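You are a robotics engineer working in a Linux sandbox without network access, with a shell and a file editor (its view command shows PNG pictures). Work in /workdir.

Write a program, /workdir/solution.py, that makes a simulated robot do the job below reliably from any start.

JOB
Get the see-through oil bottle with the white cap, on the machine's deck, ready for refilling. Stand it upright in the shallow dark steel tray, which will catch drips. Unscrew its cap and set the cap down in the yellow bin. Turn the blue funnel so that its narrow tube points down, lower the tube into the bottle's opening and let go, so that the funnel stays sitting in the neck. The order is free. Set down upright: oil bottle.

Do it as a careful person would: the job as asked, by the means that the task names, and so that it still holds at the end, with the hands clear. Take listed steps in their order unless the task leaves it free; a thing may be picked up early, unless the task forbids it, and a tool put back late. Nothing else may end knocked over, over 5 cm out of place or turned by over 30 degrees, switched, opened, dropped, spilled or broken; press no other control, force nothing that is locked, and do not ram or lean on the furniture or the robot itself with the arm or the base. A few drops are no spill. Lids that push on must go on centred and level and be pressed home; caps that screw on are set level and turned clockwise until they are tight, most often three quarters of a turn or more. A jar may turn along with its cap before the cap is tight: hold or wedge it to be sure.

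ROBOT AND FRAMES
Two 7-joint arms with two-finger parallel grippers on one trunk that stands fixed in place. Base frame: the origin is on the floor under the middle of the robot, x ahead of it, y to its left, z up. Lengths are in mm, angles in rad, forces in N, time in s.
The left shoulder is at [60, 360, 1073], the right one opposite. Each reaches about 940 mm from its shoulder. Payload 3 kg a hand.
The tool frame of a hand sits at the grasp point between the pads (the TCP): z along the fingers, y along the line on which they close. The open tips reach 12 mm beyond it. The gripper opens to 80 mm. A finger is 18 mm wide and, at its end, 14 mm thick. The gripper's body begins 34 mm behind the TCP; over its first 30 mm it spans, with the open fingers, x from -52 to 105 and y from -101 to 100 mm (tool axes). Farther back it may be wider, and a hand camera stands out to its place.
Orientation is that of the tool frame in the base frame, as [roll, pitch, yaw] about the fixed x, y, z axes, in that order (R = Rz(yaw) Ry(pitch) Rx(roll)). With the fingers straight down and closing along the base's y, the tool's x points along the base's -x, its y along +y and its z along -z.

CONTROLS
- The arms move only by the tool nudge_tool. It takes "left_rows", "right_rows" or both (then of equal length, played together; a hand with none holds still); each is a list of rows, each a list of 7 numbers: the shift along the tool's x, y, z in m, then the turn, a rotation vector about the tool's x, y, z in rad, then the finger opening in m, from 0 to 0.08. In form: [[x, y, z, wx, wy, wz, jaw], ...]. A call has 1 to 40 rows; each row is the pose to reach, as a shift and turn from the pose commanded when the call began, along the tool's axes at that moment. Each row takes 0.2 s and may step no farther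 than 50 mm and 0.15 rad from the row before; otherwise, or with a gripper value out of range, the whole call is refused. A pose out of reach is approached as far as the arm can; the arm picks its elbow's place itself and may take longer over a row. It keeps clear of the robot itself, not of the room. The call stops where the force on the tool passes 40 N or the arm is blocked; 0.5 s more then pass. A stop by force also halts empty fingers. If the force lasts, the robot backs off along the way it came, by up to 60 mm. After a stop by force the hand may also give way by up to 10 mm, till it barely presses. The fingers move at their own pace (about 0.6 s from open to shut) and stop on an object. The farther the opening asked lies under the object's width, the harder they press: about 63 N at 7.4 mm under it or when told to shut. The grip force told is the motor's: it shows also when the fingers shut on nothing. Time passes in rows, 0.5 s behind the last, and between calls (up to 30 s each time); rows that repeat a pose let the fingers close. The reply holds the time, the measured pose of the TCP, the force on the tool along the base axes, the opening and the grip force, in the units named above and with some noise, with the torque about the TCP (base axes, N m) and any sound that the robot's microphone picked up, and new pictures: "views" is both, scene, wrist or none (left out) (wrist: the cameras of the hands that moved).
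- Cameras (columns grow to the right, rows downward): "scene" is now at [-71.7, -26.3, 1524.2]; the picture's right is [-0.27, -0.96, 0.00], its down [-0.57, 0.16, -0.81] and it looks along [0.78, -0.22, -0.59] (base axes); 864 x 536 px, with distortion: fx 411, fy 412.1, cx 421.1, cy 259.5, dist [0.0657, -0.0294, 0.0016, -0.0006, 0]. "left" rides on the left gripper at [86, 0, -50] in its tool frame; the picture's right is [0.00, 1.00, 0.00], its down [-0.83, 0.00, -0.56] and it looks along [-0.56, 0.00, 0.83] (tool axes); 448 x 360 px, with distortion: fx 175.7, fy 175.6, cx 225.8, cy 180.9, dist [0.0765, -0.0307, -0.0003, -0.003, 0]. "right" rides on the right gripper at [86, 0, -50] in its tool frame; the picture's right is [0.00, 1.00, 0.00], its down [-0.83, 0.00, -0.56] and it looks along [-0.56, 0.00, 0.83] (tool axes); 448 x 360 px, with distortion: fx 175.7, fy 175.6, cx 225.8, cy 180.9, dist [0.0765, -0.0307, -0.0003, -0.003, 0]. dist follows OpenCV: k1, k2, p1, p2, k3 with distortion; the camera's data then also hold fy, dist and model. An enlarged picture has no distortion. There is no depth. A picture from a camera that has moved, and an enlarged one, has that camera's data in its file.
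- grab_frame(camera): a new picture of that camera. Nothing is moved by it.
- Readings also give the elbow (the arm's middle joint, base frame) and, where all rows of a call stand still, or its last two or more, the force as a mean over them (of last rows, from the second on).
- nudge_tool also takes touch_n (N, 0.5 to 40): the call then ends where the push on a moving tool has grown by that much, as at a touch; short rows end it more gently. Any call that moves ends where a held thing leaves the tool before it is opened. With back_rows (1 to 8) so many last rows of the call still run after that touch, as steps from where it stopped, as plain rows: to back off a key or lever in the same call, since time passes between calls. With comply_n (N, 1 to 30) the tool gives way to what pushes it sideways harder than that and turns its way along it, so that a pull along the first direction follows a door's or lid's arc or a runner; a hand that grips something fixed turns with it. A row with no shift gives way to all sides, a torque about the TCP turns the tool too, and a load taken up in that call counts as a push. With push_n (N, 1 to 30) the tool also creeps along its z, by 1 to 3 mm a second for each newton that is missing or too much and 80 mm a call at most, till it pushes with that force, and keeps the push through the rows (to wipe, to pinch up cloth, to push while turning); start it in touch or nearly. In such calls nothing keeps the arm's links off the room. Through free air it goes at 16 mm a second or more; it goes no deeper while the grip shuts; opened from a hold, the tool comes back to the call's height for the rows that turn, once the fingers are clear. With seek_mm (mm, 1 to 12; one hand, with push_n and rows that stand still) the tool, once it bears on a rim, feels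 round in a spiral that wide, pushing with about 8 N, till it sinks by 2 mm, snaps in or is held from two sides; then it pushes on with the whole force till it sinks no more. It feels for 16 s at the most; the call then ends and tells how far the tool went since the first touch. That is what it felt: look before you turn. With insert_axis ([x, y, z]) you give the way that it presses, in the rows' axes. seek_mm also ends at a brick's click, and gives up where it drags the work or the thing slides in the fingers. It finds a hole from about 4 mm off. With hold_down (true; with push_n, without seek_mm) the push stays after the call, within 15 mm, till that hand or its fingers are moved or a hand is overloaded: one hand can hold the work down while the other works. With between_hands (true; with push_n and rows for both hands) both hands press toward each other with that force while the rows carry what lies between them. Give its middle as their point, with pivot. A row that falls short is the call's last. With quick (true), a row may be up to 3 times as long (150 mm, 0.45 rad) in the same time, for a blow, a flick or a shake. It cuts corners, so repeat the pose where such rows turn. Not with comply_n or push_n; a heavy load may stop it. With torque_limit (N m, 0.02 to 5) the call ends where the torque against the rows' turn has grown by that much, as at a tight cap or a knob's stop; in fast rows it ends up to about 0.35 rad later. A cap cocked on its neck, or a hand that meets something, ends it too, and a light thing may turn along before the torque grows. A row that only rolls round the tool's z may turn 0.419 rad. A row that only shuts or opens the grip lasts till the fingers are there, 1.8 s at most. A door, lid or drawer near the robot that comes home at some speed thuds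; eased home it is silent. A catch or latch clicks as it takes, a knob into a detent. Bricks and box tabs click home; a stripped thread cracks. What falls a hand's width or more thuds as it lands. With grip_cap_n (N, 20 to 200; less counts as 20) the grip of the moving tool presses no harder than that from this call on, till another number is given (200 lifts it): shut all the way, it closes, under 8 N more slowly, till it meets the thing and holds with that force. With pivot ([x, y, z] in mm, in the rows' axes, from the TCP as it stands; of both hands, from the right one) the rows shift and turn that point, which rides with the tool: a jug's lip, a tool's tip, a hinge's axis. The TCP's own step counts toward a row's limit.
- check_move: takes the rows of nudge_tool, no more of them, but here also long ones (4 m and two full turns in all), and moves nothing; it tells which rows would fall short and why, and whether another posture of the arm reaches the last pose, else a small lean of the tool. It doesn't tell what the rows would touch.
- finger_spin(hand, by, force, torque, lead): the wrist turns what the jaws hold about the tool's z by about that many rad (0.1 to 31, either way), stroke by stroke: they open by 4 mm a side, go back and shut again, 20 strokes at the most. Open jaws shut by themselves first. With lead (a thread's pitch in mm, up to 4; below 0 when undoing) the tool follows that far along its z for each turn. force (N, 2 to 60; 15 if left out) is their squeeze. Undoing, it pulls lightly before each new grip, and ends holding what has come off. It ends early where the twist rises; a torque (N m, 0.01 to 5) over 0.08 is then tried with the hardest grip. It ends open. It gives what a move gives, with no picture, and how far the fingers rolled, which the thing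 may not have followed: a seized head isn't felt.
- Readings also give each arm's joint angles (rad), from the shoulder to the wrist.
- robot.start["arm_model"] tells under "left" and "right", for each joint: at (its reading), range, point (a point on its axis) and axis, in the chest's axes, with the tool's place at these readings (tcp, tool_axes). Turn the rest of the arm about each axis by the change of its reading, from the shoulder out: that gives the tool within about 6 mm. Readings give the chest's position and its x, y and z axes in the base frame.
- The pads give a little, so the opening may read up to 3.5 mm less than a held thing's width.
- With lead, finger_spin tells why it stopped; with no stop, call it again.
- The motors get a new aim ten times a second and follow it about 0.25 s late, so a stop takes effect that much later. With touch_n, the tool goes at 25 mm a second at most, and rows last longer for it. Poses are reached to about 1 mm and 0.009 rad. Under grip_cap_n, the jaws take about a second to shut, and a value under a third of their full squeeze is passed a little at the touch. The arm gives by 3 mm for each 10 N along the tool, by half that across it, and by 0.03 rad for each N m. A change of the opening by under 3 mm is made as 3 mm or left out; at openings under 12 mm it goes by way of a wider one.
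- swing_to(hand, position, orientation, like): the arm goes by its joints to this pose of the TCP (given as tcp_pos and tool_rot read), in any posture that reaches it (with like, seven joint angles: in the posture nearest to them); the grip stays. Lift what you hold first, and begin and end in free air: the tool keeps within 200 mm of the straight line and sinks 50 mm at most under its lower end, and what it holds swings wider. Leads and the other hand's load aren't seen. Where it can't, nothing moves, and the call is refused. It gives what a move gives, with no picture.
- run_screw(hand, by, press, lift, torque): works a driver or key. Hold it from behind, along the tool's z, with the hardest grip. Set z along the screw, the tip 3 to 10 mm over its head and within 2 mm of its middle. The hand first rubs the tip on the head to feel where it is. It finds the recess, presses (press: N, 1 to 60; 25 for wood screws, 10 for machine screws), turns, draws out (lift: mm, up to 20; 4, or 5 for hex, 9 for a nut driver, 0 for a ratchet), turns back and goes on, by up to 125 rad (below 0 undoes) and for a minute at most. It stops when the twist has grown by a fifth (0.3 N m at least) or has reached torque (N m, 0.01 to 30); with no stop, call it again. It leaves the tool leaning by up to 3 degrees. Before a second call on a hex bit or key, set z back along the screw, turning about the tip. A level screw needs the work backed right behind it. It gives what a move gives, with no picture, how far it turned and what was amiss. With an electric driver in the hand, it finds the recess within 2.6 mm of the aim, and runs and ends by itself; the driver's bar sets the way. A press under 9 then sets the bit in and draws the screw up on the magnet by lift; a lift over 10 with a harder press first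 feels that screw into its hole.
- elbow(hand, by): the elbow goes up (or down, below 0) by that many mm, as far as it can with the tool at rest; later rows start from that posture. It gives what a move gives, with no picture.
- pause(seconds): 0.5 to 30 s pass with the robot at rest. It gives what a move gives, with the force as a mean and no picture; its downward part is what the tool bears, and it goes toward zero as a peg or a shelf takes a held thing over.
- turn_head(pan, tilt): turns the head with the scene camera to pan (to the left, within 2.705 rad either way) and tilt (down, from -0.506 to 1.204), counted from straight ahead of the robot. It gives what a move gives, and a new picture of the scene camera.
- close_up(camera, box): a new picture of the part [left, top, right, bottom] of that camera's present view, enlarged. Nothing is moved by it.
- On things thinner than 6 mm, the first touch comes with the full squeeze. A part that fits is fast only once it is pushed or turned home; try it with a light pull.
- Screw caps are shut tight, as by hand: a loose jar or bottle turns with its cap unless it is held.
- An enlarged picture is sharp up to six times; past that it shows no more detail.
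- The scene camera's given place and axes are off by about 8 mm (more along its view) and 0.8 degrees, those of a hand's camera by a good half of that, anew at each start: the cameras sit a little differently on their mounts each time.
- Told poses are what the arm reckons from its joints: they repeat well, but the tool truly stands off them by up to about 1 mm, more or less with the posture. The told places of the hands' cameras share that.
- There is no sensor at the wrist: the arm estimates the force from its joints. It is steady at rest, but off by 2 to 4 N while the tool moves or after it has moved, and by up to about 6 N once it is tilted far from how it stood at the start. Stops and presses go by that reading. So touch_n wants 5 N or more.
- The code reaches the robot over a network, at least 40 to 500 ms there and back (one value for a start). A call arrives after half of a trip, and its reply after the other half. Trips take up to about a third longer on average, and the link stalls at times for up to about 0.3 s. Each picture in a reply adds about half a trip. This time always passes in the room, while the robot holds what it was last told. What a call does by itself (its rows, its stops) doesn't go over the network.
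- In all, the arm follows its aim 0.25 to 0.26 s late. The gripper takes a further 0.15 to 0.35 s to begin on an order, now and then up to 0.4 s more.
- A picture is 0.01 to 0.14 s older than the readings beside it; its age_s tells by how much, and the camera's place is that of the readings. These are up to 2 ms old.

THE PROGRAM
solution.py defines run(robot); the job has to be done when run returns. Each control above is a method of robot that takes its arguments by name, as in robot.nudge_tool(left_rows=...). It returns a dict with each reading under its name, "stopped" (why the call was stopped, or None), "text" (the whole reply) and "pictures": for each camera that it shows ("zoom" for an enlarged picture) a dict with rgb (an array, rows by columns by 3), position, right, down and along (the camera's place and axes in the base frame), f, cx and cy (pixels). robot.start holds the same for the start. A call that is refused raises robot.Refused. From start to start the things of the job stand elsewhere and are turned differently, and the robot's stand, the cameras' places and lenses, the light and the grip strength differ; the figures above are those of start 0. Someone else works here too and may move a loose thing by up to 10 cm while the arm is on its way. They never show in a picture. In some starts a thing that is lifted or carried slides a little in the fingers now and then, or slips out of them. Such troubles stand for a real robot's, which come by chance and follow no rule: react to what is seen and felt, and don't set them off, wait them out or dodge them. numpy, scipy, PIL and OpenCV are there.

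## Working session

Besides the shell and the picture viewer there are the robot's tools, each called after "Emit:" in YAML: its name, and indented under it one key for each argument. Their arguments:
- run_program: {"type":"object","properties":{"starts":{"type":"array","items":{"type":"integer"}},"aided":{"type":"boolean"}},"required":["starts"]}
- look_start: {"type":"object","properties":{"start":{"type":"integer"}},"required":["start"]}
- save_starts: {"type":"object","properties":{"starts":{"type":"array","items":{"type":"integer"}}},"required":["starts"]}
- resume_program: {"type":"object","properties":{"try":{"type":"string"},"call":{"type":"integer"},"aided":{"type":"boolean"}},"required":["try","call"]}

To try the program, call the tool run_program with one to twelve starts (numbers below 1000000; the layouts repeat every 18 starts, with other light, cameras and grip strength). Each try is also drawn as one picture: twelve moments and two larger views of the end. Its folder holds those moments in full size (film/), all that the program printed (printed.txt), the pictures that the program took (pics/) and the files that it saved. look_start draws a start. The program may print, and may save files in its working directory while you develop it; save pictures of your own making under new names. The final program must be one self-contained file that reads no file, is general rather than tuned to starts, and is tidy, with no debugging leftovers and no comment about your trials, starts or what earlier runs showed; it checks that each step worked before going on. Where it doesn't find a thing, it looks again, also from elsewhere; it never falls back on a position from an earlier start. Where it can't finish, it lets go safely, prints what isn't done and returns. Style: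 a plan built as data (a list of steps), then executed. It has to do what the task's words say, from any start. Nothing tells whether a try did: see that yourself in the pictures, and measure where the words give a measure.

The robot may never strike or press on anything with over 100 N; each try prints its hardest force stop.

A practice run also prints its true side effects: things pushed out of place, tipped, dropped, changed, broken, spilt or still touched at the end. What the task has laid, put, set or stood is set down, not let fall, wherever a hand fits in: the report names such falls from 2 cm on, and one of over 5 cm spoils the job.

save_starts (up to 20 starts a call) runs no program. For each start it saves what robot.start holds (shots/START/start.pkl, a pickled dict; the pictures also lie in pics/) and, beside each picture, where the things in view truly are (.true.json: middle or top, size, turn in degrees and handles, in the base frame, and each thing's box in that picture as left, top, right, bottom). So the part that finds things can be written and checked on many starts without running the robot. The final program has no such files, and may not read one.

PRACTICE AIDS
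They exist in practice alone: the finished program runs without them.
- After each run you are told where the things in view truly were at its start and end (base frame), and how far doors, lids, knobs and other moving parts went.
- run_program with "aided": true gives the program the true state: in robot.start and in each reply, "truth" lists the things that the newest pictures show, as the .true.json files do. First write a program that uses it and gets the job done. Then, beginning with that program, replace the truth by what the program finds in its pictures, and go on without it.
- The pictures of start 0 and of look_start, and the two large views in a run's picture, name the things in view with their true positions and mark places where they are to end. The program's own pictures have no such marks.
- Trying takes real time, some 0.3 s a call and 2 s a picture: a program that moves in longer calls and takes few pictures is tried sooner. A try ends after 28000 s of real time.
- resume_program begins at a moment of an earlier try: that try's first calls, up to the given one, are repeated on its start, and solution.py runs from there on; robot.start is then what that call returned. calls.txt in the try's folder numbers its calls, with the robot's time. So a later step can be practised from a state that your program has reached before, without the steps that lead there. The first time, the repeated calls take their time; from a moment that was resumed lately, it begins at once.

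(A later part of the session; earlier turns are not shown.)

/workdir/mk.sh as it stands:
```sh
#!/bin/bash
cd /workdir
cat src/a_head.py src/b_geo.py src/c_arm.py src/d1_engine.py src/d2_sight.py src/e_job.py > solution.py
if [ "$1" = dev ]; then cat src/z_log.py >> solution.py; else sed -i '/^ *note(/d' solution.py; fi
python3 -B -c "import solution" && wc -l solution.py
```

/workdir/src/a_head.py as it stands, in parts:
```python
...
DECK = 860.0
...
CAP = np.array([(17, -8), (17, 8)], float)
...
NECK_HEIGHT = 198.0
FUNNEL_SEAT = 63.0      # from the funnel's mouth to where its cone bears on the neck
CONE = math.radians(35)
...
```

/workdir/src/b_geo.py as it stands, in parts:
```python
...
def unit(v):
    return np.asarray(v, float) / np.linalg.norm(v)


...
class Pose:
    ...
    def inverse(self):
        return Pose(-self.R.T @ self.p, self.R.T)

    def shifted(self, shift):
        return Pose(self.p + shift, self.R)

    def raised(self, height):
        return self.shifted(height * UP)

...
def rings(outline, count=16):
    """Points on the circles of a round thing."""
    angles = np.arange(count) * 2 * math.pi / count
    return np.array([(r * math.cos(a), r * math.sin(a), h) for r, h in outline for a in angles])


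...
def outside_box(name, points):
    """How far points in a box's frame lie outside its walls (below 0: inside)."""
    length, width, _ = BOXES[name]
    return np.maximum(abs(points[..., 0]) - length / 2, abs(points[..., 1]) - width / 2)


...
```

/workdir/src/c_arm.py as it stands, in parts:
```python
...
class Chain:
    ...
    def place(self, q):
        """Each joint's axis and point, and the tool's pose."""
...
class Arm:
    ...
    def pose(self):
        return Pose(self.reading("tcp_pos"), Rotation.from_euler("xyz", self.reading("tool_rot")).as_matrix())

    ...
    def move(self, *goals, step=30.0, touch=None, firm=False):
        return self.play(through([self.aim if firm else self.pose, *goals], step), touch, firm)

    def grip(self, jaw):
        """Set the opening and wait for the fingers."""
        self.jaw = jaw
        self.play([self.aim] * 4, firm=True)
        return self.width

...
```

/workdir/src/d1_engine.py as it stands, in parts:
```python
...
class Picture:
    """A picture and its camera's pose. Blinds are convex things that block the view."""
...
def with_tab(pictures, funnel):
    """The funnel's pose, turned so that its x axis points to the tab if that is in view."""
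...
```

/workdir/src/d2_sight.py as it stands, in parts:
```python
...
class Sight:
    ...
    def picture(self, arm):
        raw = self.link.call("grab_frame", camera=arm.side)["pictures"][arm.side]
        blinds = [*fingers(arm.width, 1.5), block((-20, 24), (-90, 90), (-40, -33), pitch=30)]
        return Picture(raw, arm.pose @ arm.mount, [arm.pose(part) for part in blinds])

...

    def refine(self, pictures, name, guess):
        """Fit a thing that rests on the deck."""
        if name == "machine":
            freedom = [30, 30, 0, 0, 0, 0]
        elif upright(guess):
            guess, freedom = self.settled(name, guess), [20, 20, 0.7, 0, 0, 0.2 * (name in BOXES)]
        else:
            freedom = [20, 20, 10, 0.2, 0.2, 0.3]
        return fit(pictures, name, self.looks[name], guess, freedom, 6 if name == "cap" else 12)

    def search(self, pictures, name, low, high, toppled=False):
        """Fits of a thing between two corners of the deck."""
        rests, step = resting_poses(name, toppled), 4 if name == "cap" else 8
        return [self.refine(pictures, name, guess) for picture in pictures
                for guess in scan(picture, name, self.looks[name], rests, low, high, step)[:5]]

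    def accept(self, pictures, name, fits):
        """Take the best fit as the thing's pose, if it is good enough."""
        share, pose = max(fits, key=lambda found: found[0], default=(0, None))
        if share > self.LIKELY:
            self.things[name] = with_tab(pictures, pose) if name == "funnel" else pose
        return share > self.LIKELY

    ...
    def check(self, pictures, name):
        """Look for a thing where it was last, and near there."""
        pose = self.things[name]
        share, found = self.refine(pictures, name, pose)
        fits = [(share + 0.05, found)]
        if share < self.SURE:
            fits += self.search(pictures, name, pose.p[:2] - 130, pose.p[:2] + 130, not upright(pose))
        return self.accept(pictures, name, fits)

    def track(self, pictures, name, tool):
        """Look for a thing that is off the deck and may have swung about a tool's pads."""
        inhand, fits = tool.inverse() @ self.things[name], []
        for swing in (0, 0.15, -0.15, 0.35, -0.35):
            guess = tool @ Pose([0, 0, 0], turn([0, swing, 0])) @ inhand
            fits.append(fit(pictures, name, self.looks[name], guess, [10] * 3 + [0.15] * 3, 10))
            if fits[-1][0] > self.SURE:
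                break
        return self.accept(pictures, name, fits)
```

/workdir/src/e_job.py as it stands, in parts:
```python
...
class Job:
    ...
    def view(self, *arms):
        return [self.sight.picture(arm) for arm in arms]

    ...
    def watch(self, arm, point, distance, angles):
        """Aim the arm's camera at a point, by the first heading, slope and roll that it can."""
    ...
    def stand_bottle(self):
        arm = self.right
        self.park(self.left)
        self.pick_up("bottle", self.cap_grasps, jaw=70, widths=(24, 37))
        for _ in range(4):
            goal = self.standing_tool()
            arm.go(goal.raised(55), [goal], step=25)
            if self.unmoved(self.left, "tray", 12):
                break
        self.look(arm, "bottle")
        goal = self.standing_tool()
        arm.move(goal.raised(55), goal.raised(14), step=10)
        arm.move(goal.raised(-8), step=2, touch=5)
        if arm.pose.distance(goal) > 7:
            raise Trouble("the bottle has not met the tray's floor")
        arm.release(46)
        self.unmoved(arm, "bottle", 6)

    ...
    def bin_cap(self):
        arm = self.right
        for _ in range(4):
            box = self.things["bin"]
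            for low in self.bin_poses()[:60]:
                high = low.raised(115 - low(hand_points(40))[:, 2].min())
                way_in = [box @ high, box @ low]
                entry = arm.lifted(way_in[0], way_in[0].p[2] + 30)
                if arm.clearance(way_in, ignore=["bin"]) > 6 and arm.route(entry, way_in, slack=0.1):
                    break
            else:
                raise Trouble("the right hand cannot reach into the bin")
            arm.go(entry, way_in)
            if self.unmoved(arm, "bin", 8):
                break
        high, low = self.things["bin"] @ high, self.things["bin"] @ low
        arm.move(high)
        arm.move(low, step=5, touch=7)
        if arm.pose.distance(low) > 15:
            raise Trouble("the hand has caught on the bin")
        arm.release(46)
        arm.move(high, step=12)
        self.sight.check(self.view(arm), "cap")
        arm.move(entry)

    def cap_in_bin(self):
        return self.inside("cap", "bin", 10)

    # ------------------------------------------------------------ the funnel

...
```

```bash
cd /workdir && sed -n '/== unscrew/,$p' runs/016_start8/log.txt | cut -c1-190 | awk '!/^ *\*/ || !(n++%1)' | sed -n '1,12p;55,150p'
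```

```text
== unscrew the cap
34 r t103.7 n4 [729.3 100.0 1088.0] F[1.2 0.8 0.8] w46.4/0.0 q[0.46 0.55 0.16 1.57 -0.22 0.27 0.15]
35 l t109.2 n22 [718.9 188.6 962.6] F[-3.2 -0.6 2.8] w79.6/0.1 q[0.0 0.57 -0.0 1.91 1.82 1.32 0.64]
   36 see bottle x1 ok q0.96/0.00 n1 [747.3 112.  863.8] tilt 0.2 yaw 17 err [ 0.1  0.7 -0.2] dtilt 0.2
37 l t114.1 n13 [744.2 119.2 955.2] F[-2.4 0.3 3.5] w79.6/0.1 q[0.08 0.65 0.05 1.79 1.89 1.21 0.65]
   38 see bottle x1 ok q0.94/0.00 n1 [747.  111.7 863.7] tilt 0.2 yaw 17 err [-0.2  0.4 -0.3] dtilt 0.2
39 l t117.5 n4 [744.3 119.4 955.4] F[-3.2 -0.2 2.8] w69.6/67.7 q[0.08 0.65 0.05 1.79 1.89 1.21 0.65]
   40 see bottle x1 ok q0.73/0.33 n6 [747.  110.4 864.3] tilt 0.2 yaw 17 err [-0.2 -0.9  0.3] dtilt 0.2
41 r t121.0 n7 [745.0 109.0 1063.5] F[0.9 -0.1 1.0] w46.4/0.1 q[0.76 0.64 -0.2 1.45 -0.4 0.34 0.68]
42 r t123.2 n4 [745.1 109.4 1063.7] F[-0.4 0.3 1.4] w32.4/67.6 q[0.76 0.64 -0.2 1.45 -0.4 0.34 0.68]
43 r t126.2 n10 [746.2 108.5 1064.4] F[1.5 1.0 1.7] w32.4/68.3 q[-0.03 0.86 0.84 1.35 -0.1 0.53 -0.75]
44 r t127.8 n3 [746.9 108.8 1066.8] F[1.6 0.2 -8.7] w32.4/67.9 q[-0.03 0.85 0.83 1.35 -0.1 0.54 -0.75]
69 r t182.7 n1 [746.5 108.4 1064.6] F[0.5 -0.6 -2.3] w32.4/67.8 q[-0.01 0.84 0.8 1.35 -0.06 0.53 -0.77]
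      * lube oil bottle [747.0, 111.0, 963.0] 8.0 0
      * lube oil bottle cap [747.0, 111.0, 1061.0] -82.0 0
70 r t184.9 n4 [746.1 108.5 1063.7] F[0.3 0.4 0.4] w46.4/0.0 q[-0.01 0.84 0.8 1.35 -0.06 0.53 -0.77]
71 r t188.0 n10 [744.6 109.0 1064.2] F[1.5 1.1 1.5] w46.4/0.1 q[0.8 0.64 -0.26 1.46 -0.32 0.32 0.64]
72 r t190.0 n4 [744.3 109.2 1064.5] F[1.8 2.2 1.3] w32.4/68.0 q[0.81 0.64 -0.26 1.46 -0.32 0.32 0.64]
73 r t193.0 n10 [746.1 108.2 1064.2] F[-0.3 -0.4 2.9] w32.4/68.0 q[-0.01 0.84 0.8 1.36 -0.04 0.52 -0.79]
74 r t194.7 n3 [746.0 108.2 1070.8] F[0.7 0.4 1.1] w32.4/67.9 q[-0.03 0.84 0.83 1.35 -0.08 0.53 -0.76]
      * lube oil bottle cap [747.0, 111.0, 1067.0] -29.0 0
75 r t196.7 n5 [745.7 108.4 1093.9] F[0.2 -0.6 1.6] w32.4/67.8 q[-0.03 0.82 0.83 1.32 -0.08 0.58 -0.75]
      * lube oil bottle cap [747.0, 111.0, 1090.0] -29.0 0
76 r t198.1 n2 [732.5 99.3 1139.7] F[0.5 -1.2 0.4] w32.4/68.2 q[-0.07 0.73 0.87 1.36 -0.04 0.62 -0.73]
      * lube oil bottle cap [733.0, 102.0, 1136.0] -29.0 0
77 l t200.2 n4 [744.3 119.1 955.3] F[-3.2 -0.5 2.5] w80.0/0.1 q[0.08 0.65 0.06 1.79 1.89 1.2 0.65]
78 l t202.8 n8 [718.7 189.3 959.4] F[-3.5 0.0 3.0] w80.0/0.1 q[0.01 0.57 -0.02 1.92 1.83 1.32 0.64]
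   79 see bottle x1 ok q0.99/0.00 n1 [747.8 111.8 863.4] tilt 0.2 yaw 17 err [ 0.6  0.5 -0.6] dtilt 0.2
80 l t207.5 n14 [639.9 299.6 1200.0] F[-1.5 -0.3 3.6] w80.0/0.0 q[0.09 -0.19 -0.07 2.13 0.67 0.78 0.41]
cpu 0.9
== set the cap down in the bin
81 r t221.0 n20 [783.3 -558.3 1033.4] F[1.7 0.3 -0.6] w32.4/67.8 q[-0.2 0.72 0.09 1.14 -0.6 1.35 0.22]
      * lube oil bottle cap [783.0, -560.0, 1029.0] -109.0 52
   82 see bin x1 ok q0.76/0.72 n6 [ 792.5 -451.2  862. ] tilt 0.0 yaw 106 err [-12.5  47.8   2. ] dtilt 0.0 BAD
83 r t238.2 n2 [770.2 -507.6 1033.9] F[3.3 1.2 0.0] w32.4/68.4 q[-0.16 0.62 0.12 1.31 -0.61 1.31 0.25]
      * lube oil bottle cap [769.0, -510.0, 1030.0] -105.0 52
   84 see bin x1 ok q0.74/0.49 n6 [ 805.6 -499.6  860.7] tilt 0.0 yaw 106 err [ 0.6 -0.6  0.7] dtilt 0.0
85 r t252.8 n2 [785.2 -555.0 1033.9] F[3.2 1.9 0.9] w32.4/68.2 q[-0.19 0.72 0.09 1.15 -0.6 1.34 0.21]
      * lube oil bottle cap [784.0, -557.0, 1030.0] -109.0 52
   86 see bin x1 ok q0.93/0.00 n1 [ 806.2 -499.7  861.1] tilt 0.0 yaw 106 err [ 1.2 -0.7  1.1] dtilt 0.0
87 r t255.1 n2 [784.3 -556.6 1002.6] F[3.9 1.6 -0.6] w32.4/67.8 q[-0.19 0.75 0.08 1.18 -0.6 1.31 0.24]
      * lube oil bottle cap [783.0, -559.0, 998.0] -109.0 52
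88 r t260.0 n20 [784.4 -555.7 903.2] F[4.1 -0.3 0.6] w32.4/67.5 q[-0.21 0.85 0.09 1.25 -0.65 1.15 0.34]
      * lube oil bottle cap [784.0, -558.0, 899.0] -109.0 52
89 r t262.3 n4 [784.3 -555.7 903.2] F[4.1 -0.2 0.7] w46.4/0.1 q[-0.21 0.85 0.09 1.25 -0.65 1.15 0.34]
      * lube oil bottle cap [767.0, -555.0, 872.0] -85.0 0
90 r t265.1 n9 [784.7 -555.3 1003.2] F[1.5 1.0 -0.6] w46.4/0.0 q[-0.2 0.74 0.09 1.18 -0.61 1.3 0.25]
   91 see cap x1 NO q0.49/0.45 n6 [ 731.  -483.7  878.8] tilt 95.7 yaw -170 err [-36.   71.3   6.8] dtilt 95.7
92 r t269.8 n1 [784.6 -555.7 1032.7] F[3.2 0.6 -1.7] w46.4/0.1 q[-0.2 0.72 0.09 1.15 -0.6 1.35 0.21]
cpu 38.7
== turn the funnel over
93 r t273.7 n14 [712.9 -81.0 1026.3] F[0.9 1.0 1.2] w56.4/0.1 q[0.14 0.36 0.2 2.02 -0.67 -0.01 0.56]
   94 see funnel x1 ok q0.95/0.00 n1 [761.1 -60.6 860.1] tilt 0.0 yaw -90 err [ 1.1 -0.6  0.6] dtilt 0.0
95 r t278.9 n15 [761.1 -60.6 960.5] F[0.9 0.0 0.6] w56.4/0.1 q[0.26 0.61 0.06 1.79 -0.75 -0.06 0.65]
   96 see funnel x1 ok q0.87/0.00 n1 [760.1 -59.8 860.3] tilt 0.0 yaw -90 err [0.1 0.2 0.8] dtilt 0.0
97 r t282.1 n4 [761.0 -60.6 960.6] F[0.9 0.0 0.7] w16.4/68.2 q[0.26 0.61 0.06 1.79 -0.75 -0.06 0.65]
98 r t283.7 n3 [761.2 -61.0 980.0] F[0.8 2.4 -0.2] w16.4/67.8 q[0.21 0.58 0.13 1.8 -0.73 -0.02 0.61]
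      * funnel [761.0, -71.0, 942.0] -90.0 0
99 r t289.6 n24 [709.6 -217.4 1075.4] F[0.3 1.6 2.5] w16.4/68.9 q[-1.2 1.17 1.52 2.18 0.09 0.1 1.64]
      * funnel [714.0, -185.0, 1096.0] 162.0 119
100 r t290.8 n1 [707.3 -223.6 1079.1] F[0.6 2.3 2.2] w16.4/68.0 q[-1.23 1.18 1.54 2.18 0.15 0.13 1.7]
      * funnel [714.0, -193.0, 1102.0] 162.0 120
   101 see funnel x1 ok q0.82/0.00 n1 [ 750.2 -148.8 1130.7] tilt 122.0 yaw 163 err [-0.5  2.2  0.1] dtilt 2.0
102 l t295.0 n11 [721.6 -48.6 1117.3] F[-4.0 -0.7 2.8] w36.0/0.0 q[0.22 0.61 0.16 1.44 1.5 1.19 0.32]
   104 see funnel x2 ok q0.75/0.39 n5 [ 750.4 -149.  1130.7] tilt 121.0 yaw 162 err [-0.6  1.6  0.9] dtilt 1.0
105 l t301.2 n14 [720.5 -124.3 1099.2] F[-2.4 -0.3 0.4] w36.0/0.1 q[0.31 0.73 0.2 1.3 1.51 1.08 0.34]
   107 see funnel x2 ok q0.73/0.33 n5 [ 750.9 -148.8 1130.2] tilt 120.9 yaw -30 err [17.5 -6.1 -3.1] dtilt 0.9 BAD
108 l t305.6 n4 [719.9 -123.8 1098.3] F[-4.0 0.7 1.2] w4.8/67.6 q[0.31 0.73 0.2 1.3 1.5 1.08 0.34]
109 r t307.8 n4 [707.8 -224.1 1079.0] F[0.5 1.0 1.5] w56.0/0.0 q[-1.22 1.18 1.54 2.18 0.15 0.13 1.7]
110 r t309.3 n3 [674.0 -282.0 1096.9] F[-0.8 1.0 1.5] w56.0/0.1 q[-1.44 1.17 1.61 2.28 0.16 0.24 1.69]
cpu 2.3
== seat the funnel in the neck
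   111 see funnel x1 ok q0.80/0.00 n5 [ 754.1 -149.4 1131.9] tilt 120.7 yaw -39 err [18.2 -8.3 -0.3] dtilt 0.7 BAD
112 l t313.7 n10 [709.0 148.7 1202.1] F[-0.6 -0.3 1.2] w4.8/68.6 q[0.44 0.1 -0.18 1.78 0.44 0.77 0.82]
      * funnel [735.0, 109.0, 1151.0] -165.0 179
113 r t320.4 n24 [663.6 -82.3 1201.1] F[-0.3 0.9 1.5] w56.0/0.1 q[-0.92 0.82 1.68 1.77 -0.69 0.96 0.23]
114 r t322.2 n4 [662.3 -49.9 1218.3] F[1.0 0.5 1.4] w56.0/0.1 q[-0.73 0.81 1.64 1.58 -0.73 1.18 -0.17]
   116 see bottle x2 ok q0.75/0.39 n11 [749.3 111.7 864. ] tilt 0.2 yaw 17 err [2.1 0.4 0. ] dtilt 0.2
   116 see funnel x2 ok q0.87/0.00 n1 [ 745.5  112.4 1214.8] tilt 179.5 yaw 76 err [12.3 12.7  1.3] dtilt 0.5 BAD
117 l t325.9 n1 [712.9 148.7 1190.4] F[-1.7 -0.3 1.3] w4.4/67.7 q[0.44 0.12 -0.18 1.78 0.45 0.76 0.81]
      * funnel [739.0, 108.0, 1139.0] -165.0 179
   119 see bottle x2 ok q0.74/0.41 n11 [748.8 112.4 864.1] tilt 0.2 yaw 17 err [1.6 1.1 0.1] dtilt 0.2
   119 see funnel x2 ok q0.86/0.00 n1 [ 749.5  112.2 1202.3] tilt 179.7 yaw -166 err [0.5 1.7 0.8] dtilt 0.7
120 l t334.3 n28 [713.0 148.9 1123.2] F[-0.9 -0.4 2.2] w4.4/67.9 q[0.43 0.17 -0.15 1.9 0.55 0.61 0.69] >> stopped in row 25 (left hand): the force on the tool changed by as much as was asked
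      * funnel [739.0, 108.0, 1072.0] -166.0 179
121 l t337.4 n10 [712.7 149.1 1203.4] F[-1.2 0.9 0.4] w4.4/67.8 q[0.43 0.12 -0.17 1.76 0.42 0.78 0.83]
      * funnel [739.0, 109.0, 1151.0] -165.0 180
cpu 3.1
TROUBLE the tube has not gone into the neck
122 r t339.4 n4 [662.2 -49.4 1219.0] F[-0.1 0.5 0.7] w70.4/0.0 q[-0.73 0.81 1.64 1.58 -0.73 1.17 -0.17]
123 r t342.6 n11 [559.9 -399.5 1250.4] F[1.6 0.8 1.0] w70.4/0.1 q[-1.79 0.76 2.15 1.92 -0.69 1.52 0.45]
124 r t344.7 n4 [690.3 -399.2 1250.6] F[2.4 0.5 2.0] w70.4/0.1 q[-1.06 0.63 1.49 1.32 -0.66 1.66 0.29]
126 r t348.0 n8 [690.6 -131.7 1249.5] F[2.2 -0.3 0.4] w70.4/0.0 q[-0.38 0.68 1.29 1.07 -0.71 1.74 0.66]
128 r t351.6 n5 [641.6 -278.9 1200.6] F[2.3 0.2 1.2] w70.4/0.1 q[-1.46 0.55 1.9 1.92 -0.77 1.18 0.8]
   129 see tray x3 ok q0.96/0.73 n15 [791.2 147.7 859.9] tilt 0.0 yaw -1 err [ 1.2 -2.3 -0.1] dtilt 0.0
   129 see bin x3 ok q0.88/0.43 n15 [ 805.9 -501.7  860.5] tilt 0.0 yaw 105 err [ 0.9 -2.7  0.5] dtilt 0.0
   129 see bottle x3 ok q0.74/0.67 n30 [750.6 111.1 864. ] tilt 0.0 yaw 0 err [3.6 0.1 0. ] dtilt 0.0
== seat the funnel in the neck
   130 see funnel x1 ok q0.86/0.00 n1 [ 749.2  112.3 1215.3] tilt 179.8 yaw -167 err [0.5 1.3 1.7] dtilt -0.2
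131 l t384.2 n1 [714.0 147.3 1202.4] F[-1.9 -1.0 2.8] w4.4/67.6 q[0.43 0.12 -0.17 1.75 0.44 0.79 0.82]
132 r t388.2 n11 [663.7 -49.5 1219.2] F[1.6 0.0 0.7] w70.4/0.1 q[-0.72 0.82 1.65 1.57 -0.75 1.18 -0.16]
   134 see bottle x2 ok q0.78/0.29 n11 [749.4 111.9 864. ] tilt 0.0 yaw 0 err [2.4 0.9 0. ] dtilt 0.0
   134 see funnel x2 ok q0.86/0.00 n1 [ 750.5  110.6 1215. ] tilt 179.9 yaw 78 err [12.5 13.4  1.5] dtilt 0.9 BAD
135 l t391.5 n1 [712.5 148.9 1190.8] F[-2.1 -0.9 0.7] w4.4/68.3 q[0.42 0.12 -0.17 1.78 0.44 0.76 0.8]
      * funnel [739.0, 109.0, 1139.0] -166.0 179
   137 see bottle x2 ok q0.72/0.24 n11 [749.3 111.6 864.1] tilt 0.0 yaw 0 err [2.3 0.6 0.1] dtilt 0.0
   137 see funnel x2 ok q0.85/0.00 n1 [ 749.1  112.2 1202.7] tilt 179.8 yaw -8 err [19.7  1.8  1.2] dtilt 0.8 BAD
138 l t398.5 n28 [713.1 148.3 1144.4] F[-1.7 -0.2 -0.1] w4.4/68.3 q[0.42 0.15 -0.15 1.86 0.5 0.66 0.74] >> stopped in row 17 (left hand): the force on the tool changed by as much as was aske
```

```bash
cd /workdir && cat runs/016_start1/printed.txt; sed -n '/== set the cap/,$p' runs/016_start1/log.txt | cut -c1-190 | head -70
```

```text
== set the cap down in the bin
81 r t186.9 n16 [856.8 -451.2 1031.4] F[0.3 1.1 1.4] w32.3/68.1 q[-0.34 0.71 0.28 1.26 0.04 0.86 0.48]
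      * lube oil bottle cap [858.0, -450.0, 1027.0] 97.0 39
   82 see bin x1 ok q0.93/0.00 n1 [ 841.1 -486.4  861.1] tilt 0.0 yaw 32 err [-0.9  0.6  1.1] dtilt 0.0
83 r t188.2 n2 [866.8 -448.4 999.8] F[-0.9 0.3 0.5] w32.3/67.9 q[-0.33 0.78 0.27 1.23 0.04 0.82 0.48]
      * lube oil bottle cap [868.0, -448.0, 996.0] 97.0 39
84 r t192.5 n18 [867.0 -449.2 909.9] F[-0.8 0.7 0.5] w32.3/67.8 q[-0.34 0.89 0.28 1.27 0.02 0.67 0.46]
      * lube oil bottle cap [868.0, -448.0, 906.0] 97.0 39
85 r t194.1 n4 [867.3 -449.4 910.1] F[-0.8 0.9 0.4] w46.3/0.1 q[-0.33 0.9 0.28 1.26 0.01 0.69 0.47]
      * lube oil bottle cap [859.0, -418.0, 872.0] 99.0 0
86 r t196.4 n8 [866.7 -448.7 1000.2] F[-0.4 -0.4 0.8] w46.3/0.1 q[-0.33 0.78 0.28 1.23 0.02 0.83 0.49]
   87 see cap x1 ok q0.63/0.47 n6 [ 764.3 -439.5  877.7] tilt 99.2 yaw -61 err [-94.7 -21.5   5.7] dtilt 99.2 BAD
88 r t200.0 n2 [855.4 -451.0 1029.3] F[-0.5 1.0 1.4] w46.3/0.0 q[-0.35 0.7 0.28 1.28 0.04 0.85 0.49]
cpu 6.0
== set the cap down in the bin
89 r t205.2 n1 [856.5 -447.2 1030.3] F[-1.2 0.7 1.1] w46.3/0.1 q[-0.34 0.71 0.29 1.27 0.04 0.86 0.48]
   90 see bin x1 ok q0.99/0.00 n1 [ 840.9 -486.1  860.9] tilt 0.0 yaw 32 err [-1.1  0.9  0.9] dtilt 0.0
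91 r t206.5 n2 [867.4 -448.8 1000.0] F[-1.2 0.5 1.0] w46.3/0.2 q[-0.33 0.78 0.28 1.22 0.03 0.83 0.47]
92 r t211.0 n19 [866.6 -448.8 909.9] F[-0.8 0.1 2.2] w46.3/0.0 q[-0.32 0.89 0.26 1.27 0.04 0.68 0.44]
93 r t212.4 n4 [866.5 -448.9 909.8] F[-0.8 0.0 1.9] w46.3/0.1 q[-0.32 0.89 0.26 1.27 0.04 0.68 0.44]
94 r t214.7 n8 [866.8 -448.4 999.3] F[-0.4 0.7 0.9] w46.3/0.1 q[-0.34 0.78 0.3 1.23 0.01 0.83 0.48]
   95 see cap x1 ok q0.68/0.35 n6 [ 764.2 -440.1  877.8] tilt 100.1 yaw -61 err [-94.8 -22.1   5.8] dtilt 100.1 BAD
96 r t217.3 n2 [856.9 -446.9 1030.9] F[-0.1 0.8 0.5] w46.3/0.0 q[-0.35 0.71 0.3 1.26 0.02 0.86 0.48]
cpu 5.9
== set the cap down in the bin
97 r t223.9 n1 [856.7 -448.2 1029.8] F[0.2 1.0 0.4] w46.3/0.2 q[-0.36 0.71 0.3 1.26 0.02 0.86 0.48]
   98 see bin x1 ok q1.01/0.00 n1 [ 840.9 -486.1  861.1] tilt 0.0 yaw 32 err [-1.1  0.9  1.1] dtilt 0.0
99 r t225.2 n2 [866.5 -447.7 1000.3] F[0.1 1.2 1.2] w46.3/0.0 q[-0.34 0.78 0.3 1.22 0.02 0.84 0.48]
100 r t229.6 n19 [867.1 -449.2 909.6] F[-1.1 -0.2 1.7] w46.3/0.0 q[-0.33 0.89 0.28 1.27 0.02 0.68 0.46]
101 r t231.0 n4 [867.1 -449.2 909.7] F[-1.3 -0.3 1.8] w46.3/0.0 q[-0.33 0.89 0.28 1.27 0.02 0.68 0.46]
102 r t233.3 n8 [866.6 -448.0 1000.1] F[-0.4 0.8 1.2] w46.3/0.0 q[-0.32 0.78 0.27 1.23 0.03 0.83 0.48]
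   103 see cap x1 ok q0.67/0.40 n6 [ 760.7 -441.6  877.4] tilt 98.7 yaw -58 err [-98.3 -23.6   5.4] dtilt 98.7 BAD
104 r t236.8 n2 [856.7 -447.1 1029.8] F[-0.9 0.5 1.1] w46.3/0.1 q[-0.34 0.71 0.28 1.27 0.04 0.86 0.47]
cpu 8.1
== set the cap down in the bin
105 r t242.1 n1 [856.8 -447.5 1030.2] F[-0.8 0.5 0.4] w46.3/0.1 q[-0.34 0.71 0.28 1.26 0.04 0.86 0.47]
   106 see bin x1 ok q0.98/0.00 n1 [ 840.7 -486.1  860.9] tilt 0.0 yaw 32 err [-1.3  0.9  0.9] dtilt 0.0
107 r t243.4 n2 [866.1 -449.2 1000.2] F[-1.0 0.6 1.1] w46.3/0.1 q[-0.33 0.78 0.27 1.23 0.04 0.83 0.46]
108 r t247.9 n19 [866.9 -448.2 909.4] F[-0.2 0.7 0.3] w46.3/0.1 q[-0.34 0.89 0.29 1.27 0.01 0.68 0.45]
109 r t249.3 n4 [866.9 -448.2 909.6] F[-0.1 0.9 0.4] w46.3/0.0 q[-0.34 0.89 0.29 1.27 0.01 0.68 0.45]
110 r t251.6 n8 [867.5 -449.0 1000.1] F[-0.4 0.5 -0.9] w46.3/0.1 q[-0.33 0.78 0.28 1.23 0.02 0.83 0.48]
   111 see cap x1 ok q0.75/0.40 n6 [ 764.  -440.3  877.4] tilt 99.8 yaw -58 err [-95.  -22.3   5.4] dtilt 99.8 BAD
112 r t254.2 n2 [856.1 -447.0 1029.3] F[-0.8 0.9 1.6] w46.3/0.1 q[-0.34 0.71 0.29 1.27 0.03 0.85 0.48]
cpu 5.8
== set the cap down in the bin
113 r t259.8 n1 [856.2 -447.0 1030.5] F[-2.1 0.5 0.6] w46.3/0.1 q[-0.35 0.71 0.29 1.26 0.04 0.87 0.48]
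   114 see bin x1 ok q0.99/0.00 n1 [ 841.2 -486.1  860.9] tilt 0.0 yaw 32 err [-0.8  0.9  0.9] dtilt 0.0
115 r t261.3 n2 [867.3 -449.0 1000.0] F[-1.0 1.1 0.8] w46.3/0.1 q[-0.33 0.78 0.28 1.23 0.03 0.83 0.47]
116 r t265.7 n19 [867.4 -447.3 909.7] F[-1.3 0.0 1.4] w46.3/0.1 q[-0.32 0.89 0.27 1.27 0.03 0.68 0.45]
117 r t267.2 n4 [867.4 -447.4 909.9] F[-1.3 0.0 1.3] w46.3/0.1 q[-0.32 0.89 0.27 1.27 0.03 0.68 0.45]
118 r t269.4 n8 [866.9 -448.6 999.6] F[-0.3 -0.6 0.0] w46.3/0.2 q[-0.32 0.78 0.26 1.22 0.04 0.83 0.47]
   119 see cap x1 ok q0.70/0.58 n6 [ 758.3 -442.7  877.5] tilt 97.6 yaw -59 err [-100.7  -24.7    5.5] dtilt 97.6 BAD
120 r t273.1 n2 [856.3 -447.6 1030.6] F[-0.2 0.2 -0.9] w46.3/0.1 q[-0.36 0.71 0.31 1.27 0.03 0.86 0.48]
cpu 7.3
== set the cap down in the bin
121 r t279.9 n1 [857.3 -446.7 1029.4] F[0.5 0.2 0.4] w46.3/0.2 q[-0.35 0.72 0.3 1.26 0.02 0.86 0.49]
   122 see bin x1 ok q1.00/0.00 n1 [ 840.4 -486.5  860.3] tilt 0.0 yaw 32 err [-1.6  0.5  0.3] dtilt 0.0
123 r t281.2 n2 [866.5 -449.2 999.8] F[-0.8 0.5 0.7] w46.3/0.1 q[-0.34 0.78 0.29 1.23 0.02 0.83 0.48]
124 r t285.7 n19 [866.0 -448.8 908.7] F[0.3 0.1 2.2] w46.3/0.0 q[-0.33 0.89 0.28 1.28 0.02 0.68 0.45]
125 r t287.2 n4 [866.0 -448.8 908.8] F[0.4 0.2 2.2] w46.3/0.2 q[-0.33 0.89 0.28 1.28 0.02 0.68 0.45]
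126 r t289.4 n8 [865.8 -449.3 1000.1] F[0.9 0.6 0.8] w46.3/0.2 q[-0.34 0.78 0.28 1.23 0.04 0.83 0.47]
   127 see cap x1 ok q0.71/0.45 n6 [ 758.7 -443.3  877.8] tilt 100.2 yaw -59 err [-100.3  -25.3    5.8] dtilt 100.2 BAD
128 r t292.7 n2 [857.0 -447.0 1029.6] F[-1.1 1.4 0.4] w46.3/0.1 q[-0.34 0.71 0.28 1.26 0.04 0.86 0.48]
cpu 8.2
== set the cap down in the bin
129 r t298.3 n1 [856.1 -448.1 1029.7] F[-1.7 1.7 1.2] w46.3/0.0 q[-0.34 0.71 0.28 1.27 0.04 0.86 0.48]
   130 see bin x1 ok q0.98/0.00 n1 [ 840.7 -486.3  860.8] tilt 0.0 yaw 32 err [-1.3  0.7  0.8] dtilt 0.0
131 r t299.6 n2 [866.9 -448.5 1000.1] F[0.0 0.0 1.1] w46.3/0.1 q[-0.33 0.78 0.28 1.22 0.04 0.84 0.47]
132 r t304.8 n19 [866.8 -448.6 907.7] F[-0.5 0.4 1.0] w46.3/0.0 q[-0.34 0.9 0.28 1.27 0.0 0.68 0.46]
133 r t307.0 n4 [866.6 -448.5 908.6] F[-0.4 0.1 1.2] w46.3/0.0 q[-0.34 0.89 0.28 1.27 0.0 0.68 0.46]
```

```bash
cd /workdir && cat dev/vw.py && python3 dev/vw.py /tmp/a.png 3 runs/016_start8/v082_right.pkl runs/016_start8/v086_right.pkl runs/016_start8/v091_right.pkl runs/016_start1/v087_right.pkl runs/016_start8/v118_left.pkl runs/016_start8/v119_right.pkl; ls runs/016_start8/v11*; grep -n "def seat_funnel" -A40 src_old/e_job.py; grep -h "funnel" runs/014_start*/printed.txt | tail -3
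```

```text
import sys,pickle,cv2,numpy as np,os
out,cols,*fs=sys.argv[1:]; cols=int(cols); ims=[]
for f in fs:
    im=pickle.load(open(f,'rb'))['pic']['rgb'][:,:,::-1].copy()
    im=cv2.resize(im,(448,360)) if im.shape[:2]!=(360,448) else im
    cv2.putText(im,os.path.basename(os.path.dirname(f))[:3]+' '+os.path.basename(f)[:-4],(3,12),0,0.42,(0,255,0),1); ims.append(im)
while len(ims)%cols: ims.append(ims[0]*0)
cv2.imwrite(out,np.vstack([np.hstack(ims[k:k+cols]) for k in range(0,len(ims),cols)]))
runs/016_start8/v111_left.pkl
runs/016_start8/v115_left.pkl
runs/016_start8/v116_right.pkl
runs/016_start8/v118_left.pkl
runs/016_start8/v119_right.pkl
258:    def seat_funnel(self):
259-        left, right = self.left, self.right
260-        self.take(right, "funnel", self.tube_grasps, jaw=56, widths=(10, 21))
261-        self.hold(right, "funnel", self.things["funnel"])
262-        right.move(right.pose.raised(20), step=7)
263-        R = pointing(60, 15, 0)
264-        mouth = np.array([self.things["machine"].p[0] - 200, -150, 1130])
265-        right.go(Pose(mouth - R @ right.load[1].p, R))
266-        self.sight.check_load(right, right)
267-        funnel = right.pose @ right.load[1]
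268-        other = cKDTree(right.pose(hand_points(15)))
269-        wanted = unit([0.3, -0.8, -0.5])
270-        options = sorted(product(range(45, 316, 15), (-1, 1)), key=lambda o: -wanted @ self.rim_grasp(funnel, *o).z)
271-        left.jaw = 36
272-        for around, flip in options[:16]:
273-            grasp = self.rim_grasp(funnel, around, flip)
274-            seated = self.seated_tool(grasp.inverse() @ funnel, -45)
275-            if other.query(grasp(hand_points(36)))[0].min() > 25 and left.route(
276-                    grasp.backed(80), then=[grasp, seated.raised(90), seated], slack=0.4):
277-                break
278-        else:
279-            raise Trouble("the left hand cannot take the funnel")
280-        print('around', around, flip)
281-        self.things["funnel"] = funnel
282-        left.go(grasp.backed(80), then=[grasp, seated.raised(90), seated])
283-        self.sight.check_load(right, left)
284-        funnel = right.pose @ right.load[1]
285-        grasp = self.rim_grasp(funnel, around, flip)
286-        left.move(grasp.backed(40), grasp, step=5, touch=10)
287-        left.grip(0)
288-        before = right.force
289-        left.play([grasp.backed(4)] * 3, firm=True)
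290-        print('tug', right.force - before)
291-        left.play([grasp] * 2, firm=True)
292-        self.release(right, 56)
293-        self.hold(left, "funnel", funnel)
294-        right.move(right.pose.backed(70))
295-        bottle = self.things["bottle"]
296-        self.watch(right, bottle([0, 0, NECK_HEIGHT]), 330, product((60, 75, 45), (30, 40), (0, 180)))
297-        seated = self.seated_tool(left.load[1], -45)
298-        left.go(seated.raised(85), then=[seated])
      * funnel [945.0, -158.0, 922.0] -136.0 0
== seat the funnel in the neck
TROUBLE no room to grip the funnel
```

View /tmp/a.png

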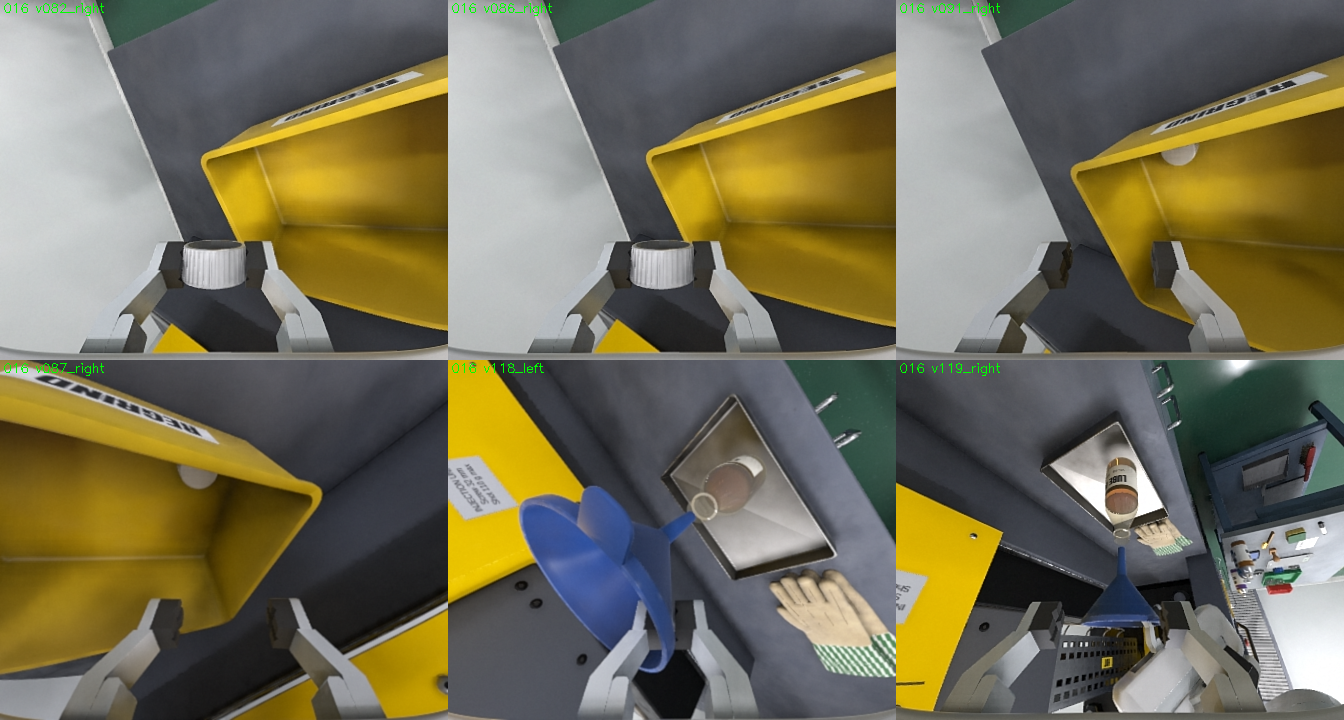

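```bash
cd /workdir && sed -n 298,325p src_old/e_job.py; grep -h "funnel \[" runs/014_start[0-5]/printed.txt runs/013_start8/printed.txt | grep " 1[67][0-9]$\| 180$" | tail -20; grep -n "stopped\|see funnel\|TROUBLE" runs/016_start8/log.txt | tail -40 | cut -c1-170
```

```text
        left.go(seated.raised(85), then=[seated])
        self.sight.check(right, "bottle")
        self.sight.check_load(left, left)
        self.sight.check_load(left, right)
        seated = self.seated_tool(left.load[1], -45)
        left.move(seated.raised(70))
        left.move(seated.raised(-6), step=3, touch=5)
        print('seat', left.pose.p - seated.p)
        self.sight.check_load(left, left)
        self.release(left, 24)
        left.move(left.pose.backed(70), step=10)
        self.sight.check(left, "funnel")
        self.sight.check(right, "funnel")
        self.park(right)
        self.park(left)


VIEWS = [("right", [700, -260, 1240], 0, 80), ("left", [700, 150, 1240], 0, 80)]
CAMERA_PLACE = np.array([86.0, 0.0, -50.0])

PLAN = [
    ("find the things", Job.get_ready),
    ("stand the bottle in the tray", Job.stand_bottle),
    ("unscrew the cap", Job.unscrew_cap),
    ("set the cap down in the bin", Job.bin_cap),
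    ("seat the funnel in the neck", Job.seat_funnel),
]

      * funnel [787.0, 34.0, 1148.0] 177.0 179
      * funnel [787.0, 52.0, 1134.0] -180.0 178
      * funnel [787.0, 53.0, 1124.0] -180.0 178
      * funnel [769.0, 51.0, 1118.0] 158.0 160
149:   94 see funnel x1 ok q0.95/0.00 n1 [761.1 -60.6 860.1] tilt 0.0 yaw -90 err [ 1.1 -0.6  0.6] dtilt 0.0
151:   96 see funnel x1 ok q0.87/0.00 n1 [760.1 -59.8 860.3] tilt 0.0 yaw -90 err [0.1 0.2 0.8] dtilt 0.0
159:   101 see funnel x1 ok q0.82/0.00 n1 [ 750.2 -148.8 1130.7] tilt 122.0 yaw 163 err [-0.5  2.2  0.1] dtilt 2.0
161:   104 see funnel x2 ok q0.75/0.39 n5 [ 750.4 -149.  1130.7] tilt 121.0 yaw 162 err [-0.6  1.6  0.9] dtilt 1.0
163:   107 see funnel x2 ok q0.73/0.33 n5 [ 750.9 -148.8 1130.2] tilt 120.9 yaw -30 err [17.5 -6.1 -3.1] dtilt 0.9 BAD
169:   111 see funnel x1 ok q0.80/0.00 n5 [ 754.1 -149.4 1131.9] tilt 120.7 yaw -39 err [18.2 -8.3 -0.3] dtilt 0.7 BAD
175:   116 see funnel x2 ok q0.87/0.00 n1 [ 745.5  112.4 1214.8] tilt 179.5 yaw 76 err [12.3 12.7  1.3] dtilt 0.5 BAD
179:   119 see funnel x2 ok q0.86/0.00 n1 [ 749.5  112.2 1202.3] tilt 179.7 yaw -166 err [0.5 1.7 0.8] dtilt 0.7
180:120 l t334.3 n28 [713.0 148.9 1123.2] F[-0.9 -0.4 2.2] w4.4/67.9 q[0.43 0.17 -0.15 1.9 0.55 0.61 0.69] >> stopped in row 25 (left hand): the force on the tool changed
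185:TROUBLE the tube has not gone into the neck
195:   130 see funnel x1 ok q0.86/0.00 n1 [ 749.2  112.3 1215.3] tilt 179.8 yaw -167 err [0.5 1.3 1.7] dtilt -0.2
199:   134 see funnel x2 ok q0.86/0.00 n1 [ 750.5  110.6 1215. ] tilt 179.9 yaw 78 err [12.5 13.4  1.5] dtilt 0.9 BAD
203:   137 see funnel x2 ok q0.85/0.00 n1 [ 749.1  112.2 1202.7] tilt 179.8 yaw -8 err [19.7  1.8  1.2] dtilt 0.8 BAD
204:138 l t398.5 n28 [713.1 148.3 1144.4] F[-1.7 -0.2 -0.1] w4.4/68.3 q[0.42 0.15 -0.15 1.86 0.5 0.66 0.74] >> stopped in row 17 (left hand): the force on the tool change
209:TROUBLE the tube has not gone into the neck
219:   148 see funnel x1 ok q0.88/0.00 n1 [ 749.2  112.6 1215. ] tilt 179.6 yaw -8 err [20.6  2.3  1.5] dtilt -0.4 BAD
223:   152 see funnel x2 ok q0.86/0.00 n1 [ 749.7  112.8 1215.4] tilt 179.8 yaw -8 err [20.3  2.6  1.8] dtilt 0.8 BAD
227:   155 see funnel x2 ok q0.87/0.00 n1 [ 749.3  113.  1204. ] tilt 179.5 yaw -8 err [20.5  3.   2.6] dtilt 0.5 BAD
228:156 l t465.7 n29 [712.5 148.5 1122.0] F[-1.8 -0.2 3.4] w4.4/67.8 q[0.4 0.17 -0.13 1.9 0.53 0.62 0.71] >> stopped in row 26 (left hand): the force on the tool changed 
233:TROUBLE the tube has not gone into the neck
243:   166 see funnel x1 ok q0.88/0.00 n1 [ 749.8  112.1 1215.1] tilt 179.5 yaw -8 err [19.8  2.3  1.6] dtilt -0.5 BAD
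247:   170 see funnel x2 ok q0.85/0.00 n1 [ 749.7  111.3 1214.8] tilt 179.9 yaw -8 err [20.5  1.9  1.3] dtilt 0.9 BAD
251:   173 see funnel x2 ok q0.86/0.00 n1 [ 748.8  112.6 1203.3] tilt 179.9 yaw -165 err [0.2 0.8 1.8] dtilt -0.1
252:174 l t533.4 n29 [712.9 148.0 1122.2] F[-2.6 0.2 2.2] w4.4/68.3 q[0.39 0.17 -0.12 1.89 0.52 0.62 0.71] >> stopped in row 26 (left hand): the force on the tool changed
257:TROUBLE the tube has not gone into the neck
267:   184 see funnel x1 ok q0.86/0.00 n1 [ 749.5  111.  1214.8] tilt 179.9 yaw -167 err [0.8 0.8 1.3] dtilt -0.1
271:   188 see funnel x2 ok q0.85/0.00 n1 [ 749.7  113.2 1215.5] tilt 179.8 yaw 78 err [11.7 13.7  1. ] dtilt 0.8 BAD
275:   191 see funnel x2 ok q0.86/0.00 n1 [ 749.3  111.9 1203.3] tilt 179.8 yaw -7 err [20.2  2.4  1.8] dtilt 0.8 BAD
276:192 l t600.6 n29 [713.2 148.0 1122.0] F[-2.5 -2.1 2.6] w4.4/68.0 q[0.38 0.17 -0.1 1.9 0.52 0.6 0.71] >> stopped in row 27 (left hand): the force on the tool changed b
281:TROUBLE the tube has not gone into the neck
291:   202 see funnel x1 ok q0.86/0.00 n1 [ 750.1  110.9 1215.3] tilt 179.7 yaw -13 err [19.7  1.9  1.7] dtilt 0.7 BAD
295:   206 see funnel x2 ok q0.85/0.00 n1 [ 749.8  112.6 1214.5] tilt 179.7 yaw 76 err [12.1 13.5  1. ] dtilt 0.7 BAD
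299:   209 see funnel x2 ok q0.85/0.00 n1 [ 749.   112.1 1203.7] tilt 179.7 yaw -166 err [0.6 0.8 2.1] dtilt -0.3
300:210 l t667.4 n29 [713.2 147.5 1121.8] F[-2.4 -1.0 5.1] w4.4/68.3 q[0.37 0.17 -0.09 1.9 0.52 0.6 0.72] >> stopped in row 27 (left hand): the force on the tool changed 
305:TROUBLE the tube has not gone into the neck
315:   220 see funnel x1 ok q0.86/0.00 n1 [ 750.8  111.7 1214.6] tilt 179.7 yaw -11 err [20.3  1.7  1. ] dtilt 0.7 BAD
319:   224 see funnel x2 ok q0.85/0.00 n1 [ 748.6  112.5 1215.5] tilt 179.8 yaw 76 err [12.1 13.   1.9] dtilt 0.8 BAD
323:   227 see funnel x2 ok q0.86/0.00 n1 [ 748.9  111.5 1202.9] tilt 179.6 yaw -9 err [19.9  2.3  1.4] dtilt -0.4 BAD
324:228 l t733.9 n29 [711.9 148.1 1121.8] F[-1.6 -0.4 3.2] w4.4/67.4 q[0.36 0.16 -0.08 1.9 0.52 0.6 0.72] >> stopped in row 26 (left hand): the force on the tool changed 
329:TROUBLE the tube has not gone into the neck
```

```bash
cd /workdir && python3 - <<'EOF'
def sub(p,a,b):
    s=open(p).read(); assert s.count(a)==1,(p,a,s.count(a)); open(p,'w').write(s.replace(a,b))
sub('src/a_head.py',"FUNNEL_SEAT = 63.0 ","FUNNEL_SEAT = 68.0 ")
p='src/d2_sight.py'
sub(p,"""            self.things[name] = with_tab(pictures, pose) if name == "funnel" else pose
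""","""            self.things[name] = with_tab(pictures, pose) if name == "funnel" and pose.p[2] < DECK + 5 else pose
""")
sub(p,"""    def refine(self, pictures, name, guess):""","""    def refine(self, pictures, name, guess, doubt=12):""")
sub(p,"""freedom, 6 if name == "cap" else 12)""","""freedom, doubt / 2 if name == "cap" else doubt)""")
sub(p,"""        share, found = self.refine(pictures, name, pose)
        fits = [(share + 0.05, found)]
        if share < self.SURE:
""","""        share, found = max((self.refine(pictures, name, pose, doubt) for doubt in (4, 12)), key=lambda found: found[0])
        fits = [(share + 0.1 * (share > self.LIKELY), found)]
        if share < self.SURE:
""")
sub(p,"""    def track(self""","""    def find_in(self, pictures, name, box):
        \"\"\"Look for a thing within a box.\"\"\"
        middle, back = self.things[box].p[:2], self.things[box].inverse()
        for toppled in (False, True):
            fits = self.search(pictures, name, middle - 105, middle + 105, toppled)
            if self.accept(pictures, name, [found for found in fits if outside_box(box, back(found[1].p)) < -10]):
                return True
        return False

    def track(self""")
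sub(p,"""        return Picture(raw, arm.pose @ arm.mount, [arm.pose(part) for part in blinds])""","""        if arm.load == "cap":
            blinds.append(arm.inhand(rings(CAP * 1.2)))
        return Picture(raw, arm.pose @ arm.mount, [arm.pose(part) for part in blinds])""")
p='src/c_arm.py'
sub(p,"""    def grip(self, jaw):""","""    def feel(self, goal, step):
        \"\"\"Move on till something is in the way; a touch counts if it comes again at the same place.\"\"\"
        last = None
        for _ in range(5):
            if not self.move(goal, step=step, touch=6) or (last and self.pose.distance(last) < 1.5):
                return
            last = self.pose
            self.move(last.shifted(2 * unit(last.p - goal.p)))

    def grip(self, jaw):""")
p='src/e_job.py'
sub(p,"arm.move(goal.raised(-8), step=2, touch=5)","arm.feel(goal.raised(-8), step=2)")
sub(p,"left.move(seated.raised(-6), step=3, touch=5)","left.feel(seated.raised(-6), step=3)")
sub(p,"arm.move(low, step=5, touch=7)","arm.feel(low, step=5)")
sub(p,"""        self.sight.check(self.view(arm), "cap")
        arm.move(entry)
""","""        arm.move(entry)
        for distance, slope in ((280, 75), (330, 60)):
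            self.watch(arm, self.things["cap"].p, distance, product((0, -30, 30), (slope, slope - 15), (180,)))
            if self.sight.find_in(self.view(arm), "cap", "bin"):
                break
""")
EOF
./mk.sh dev
```

```text
1220 solution.py
```

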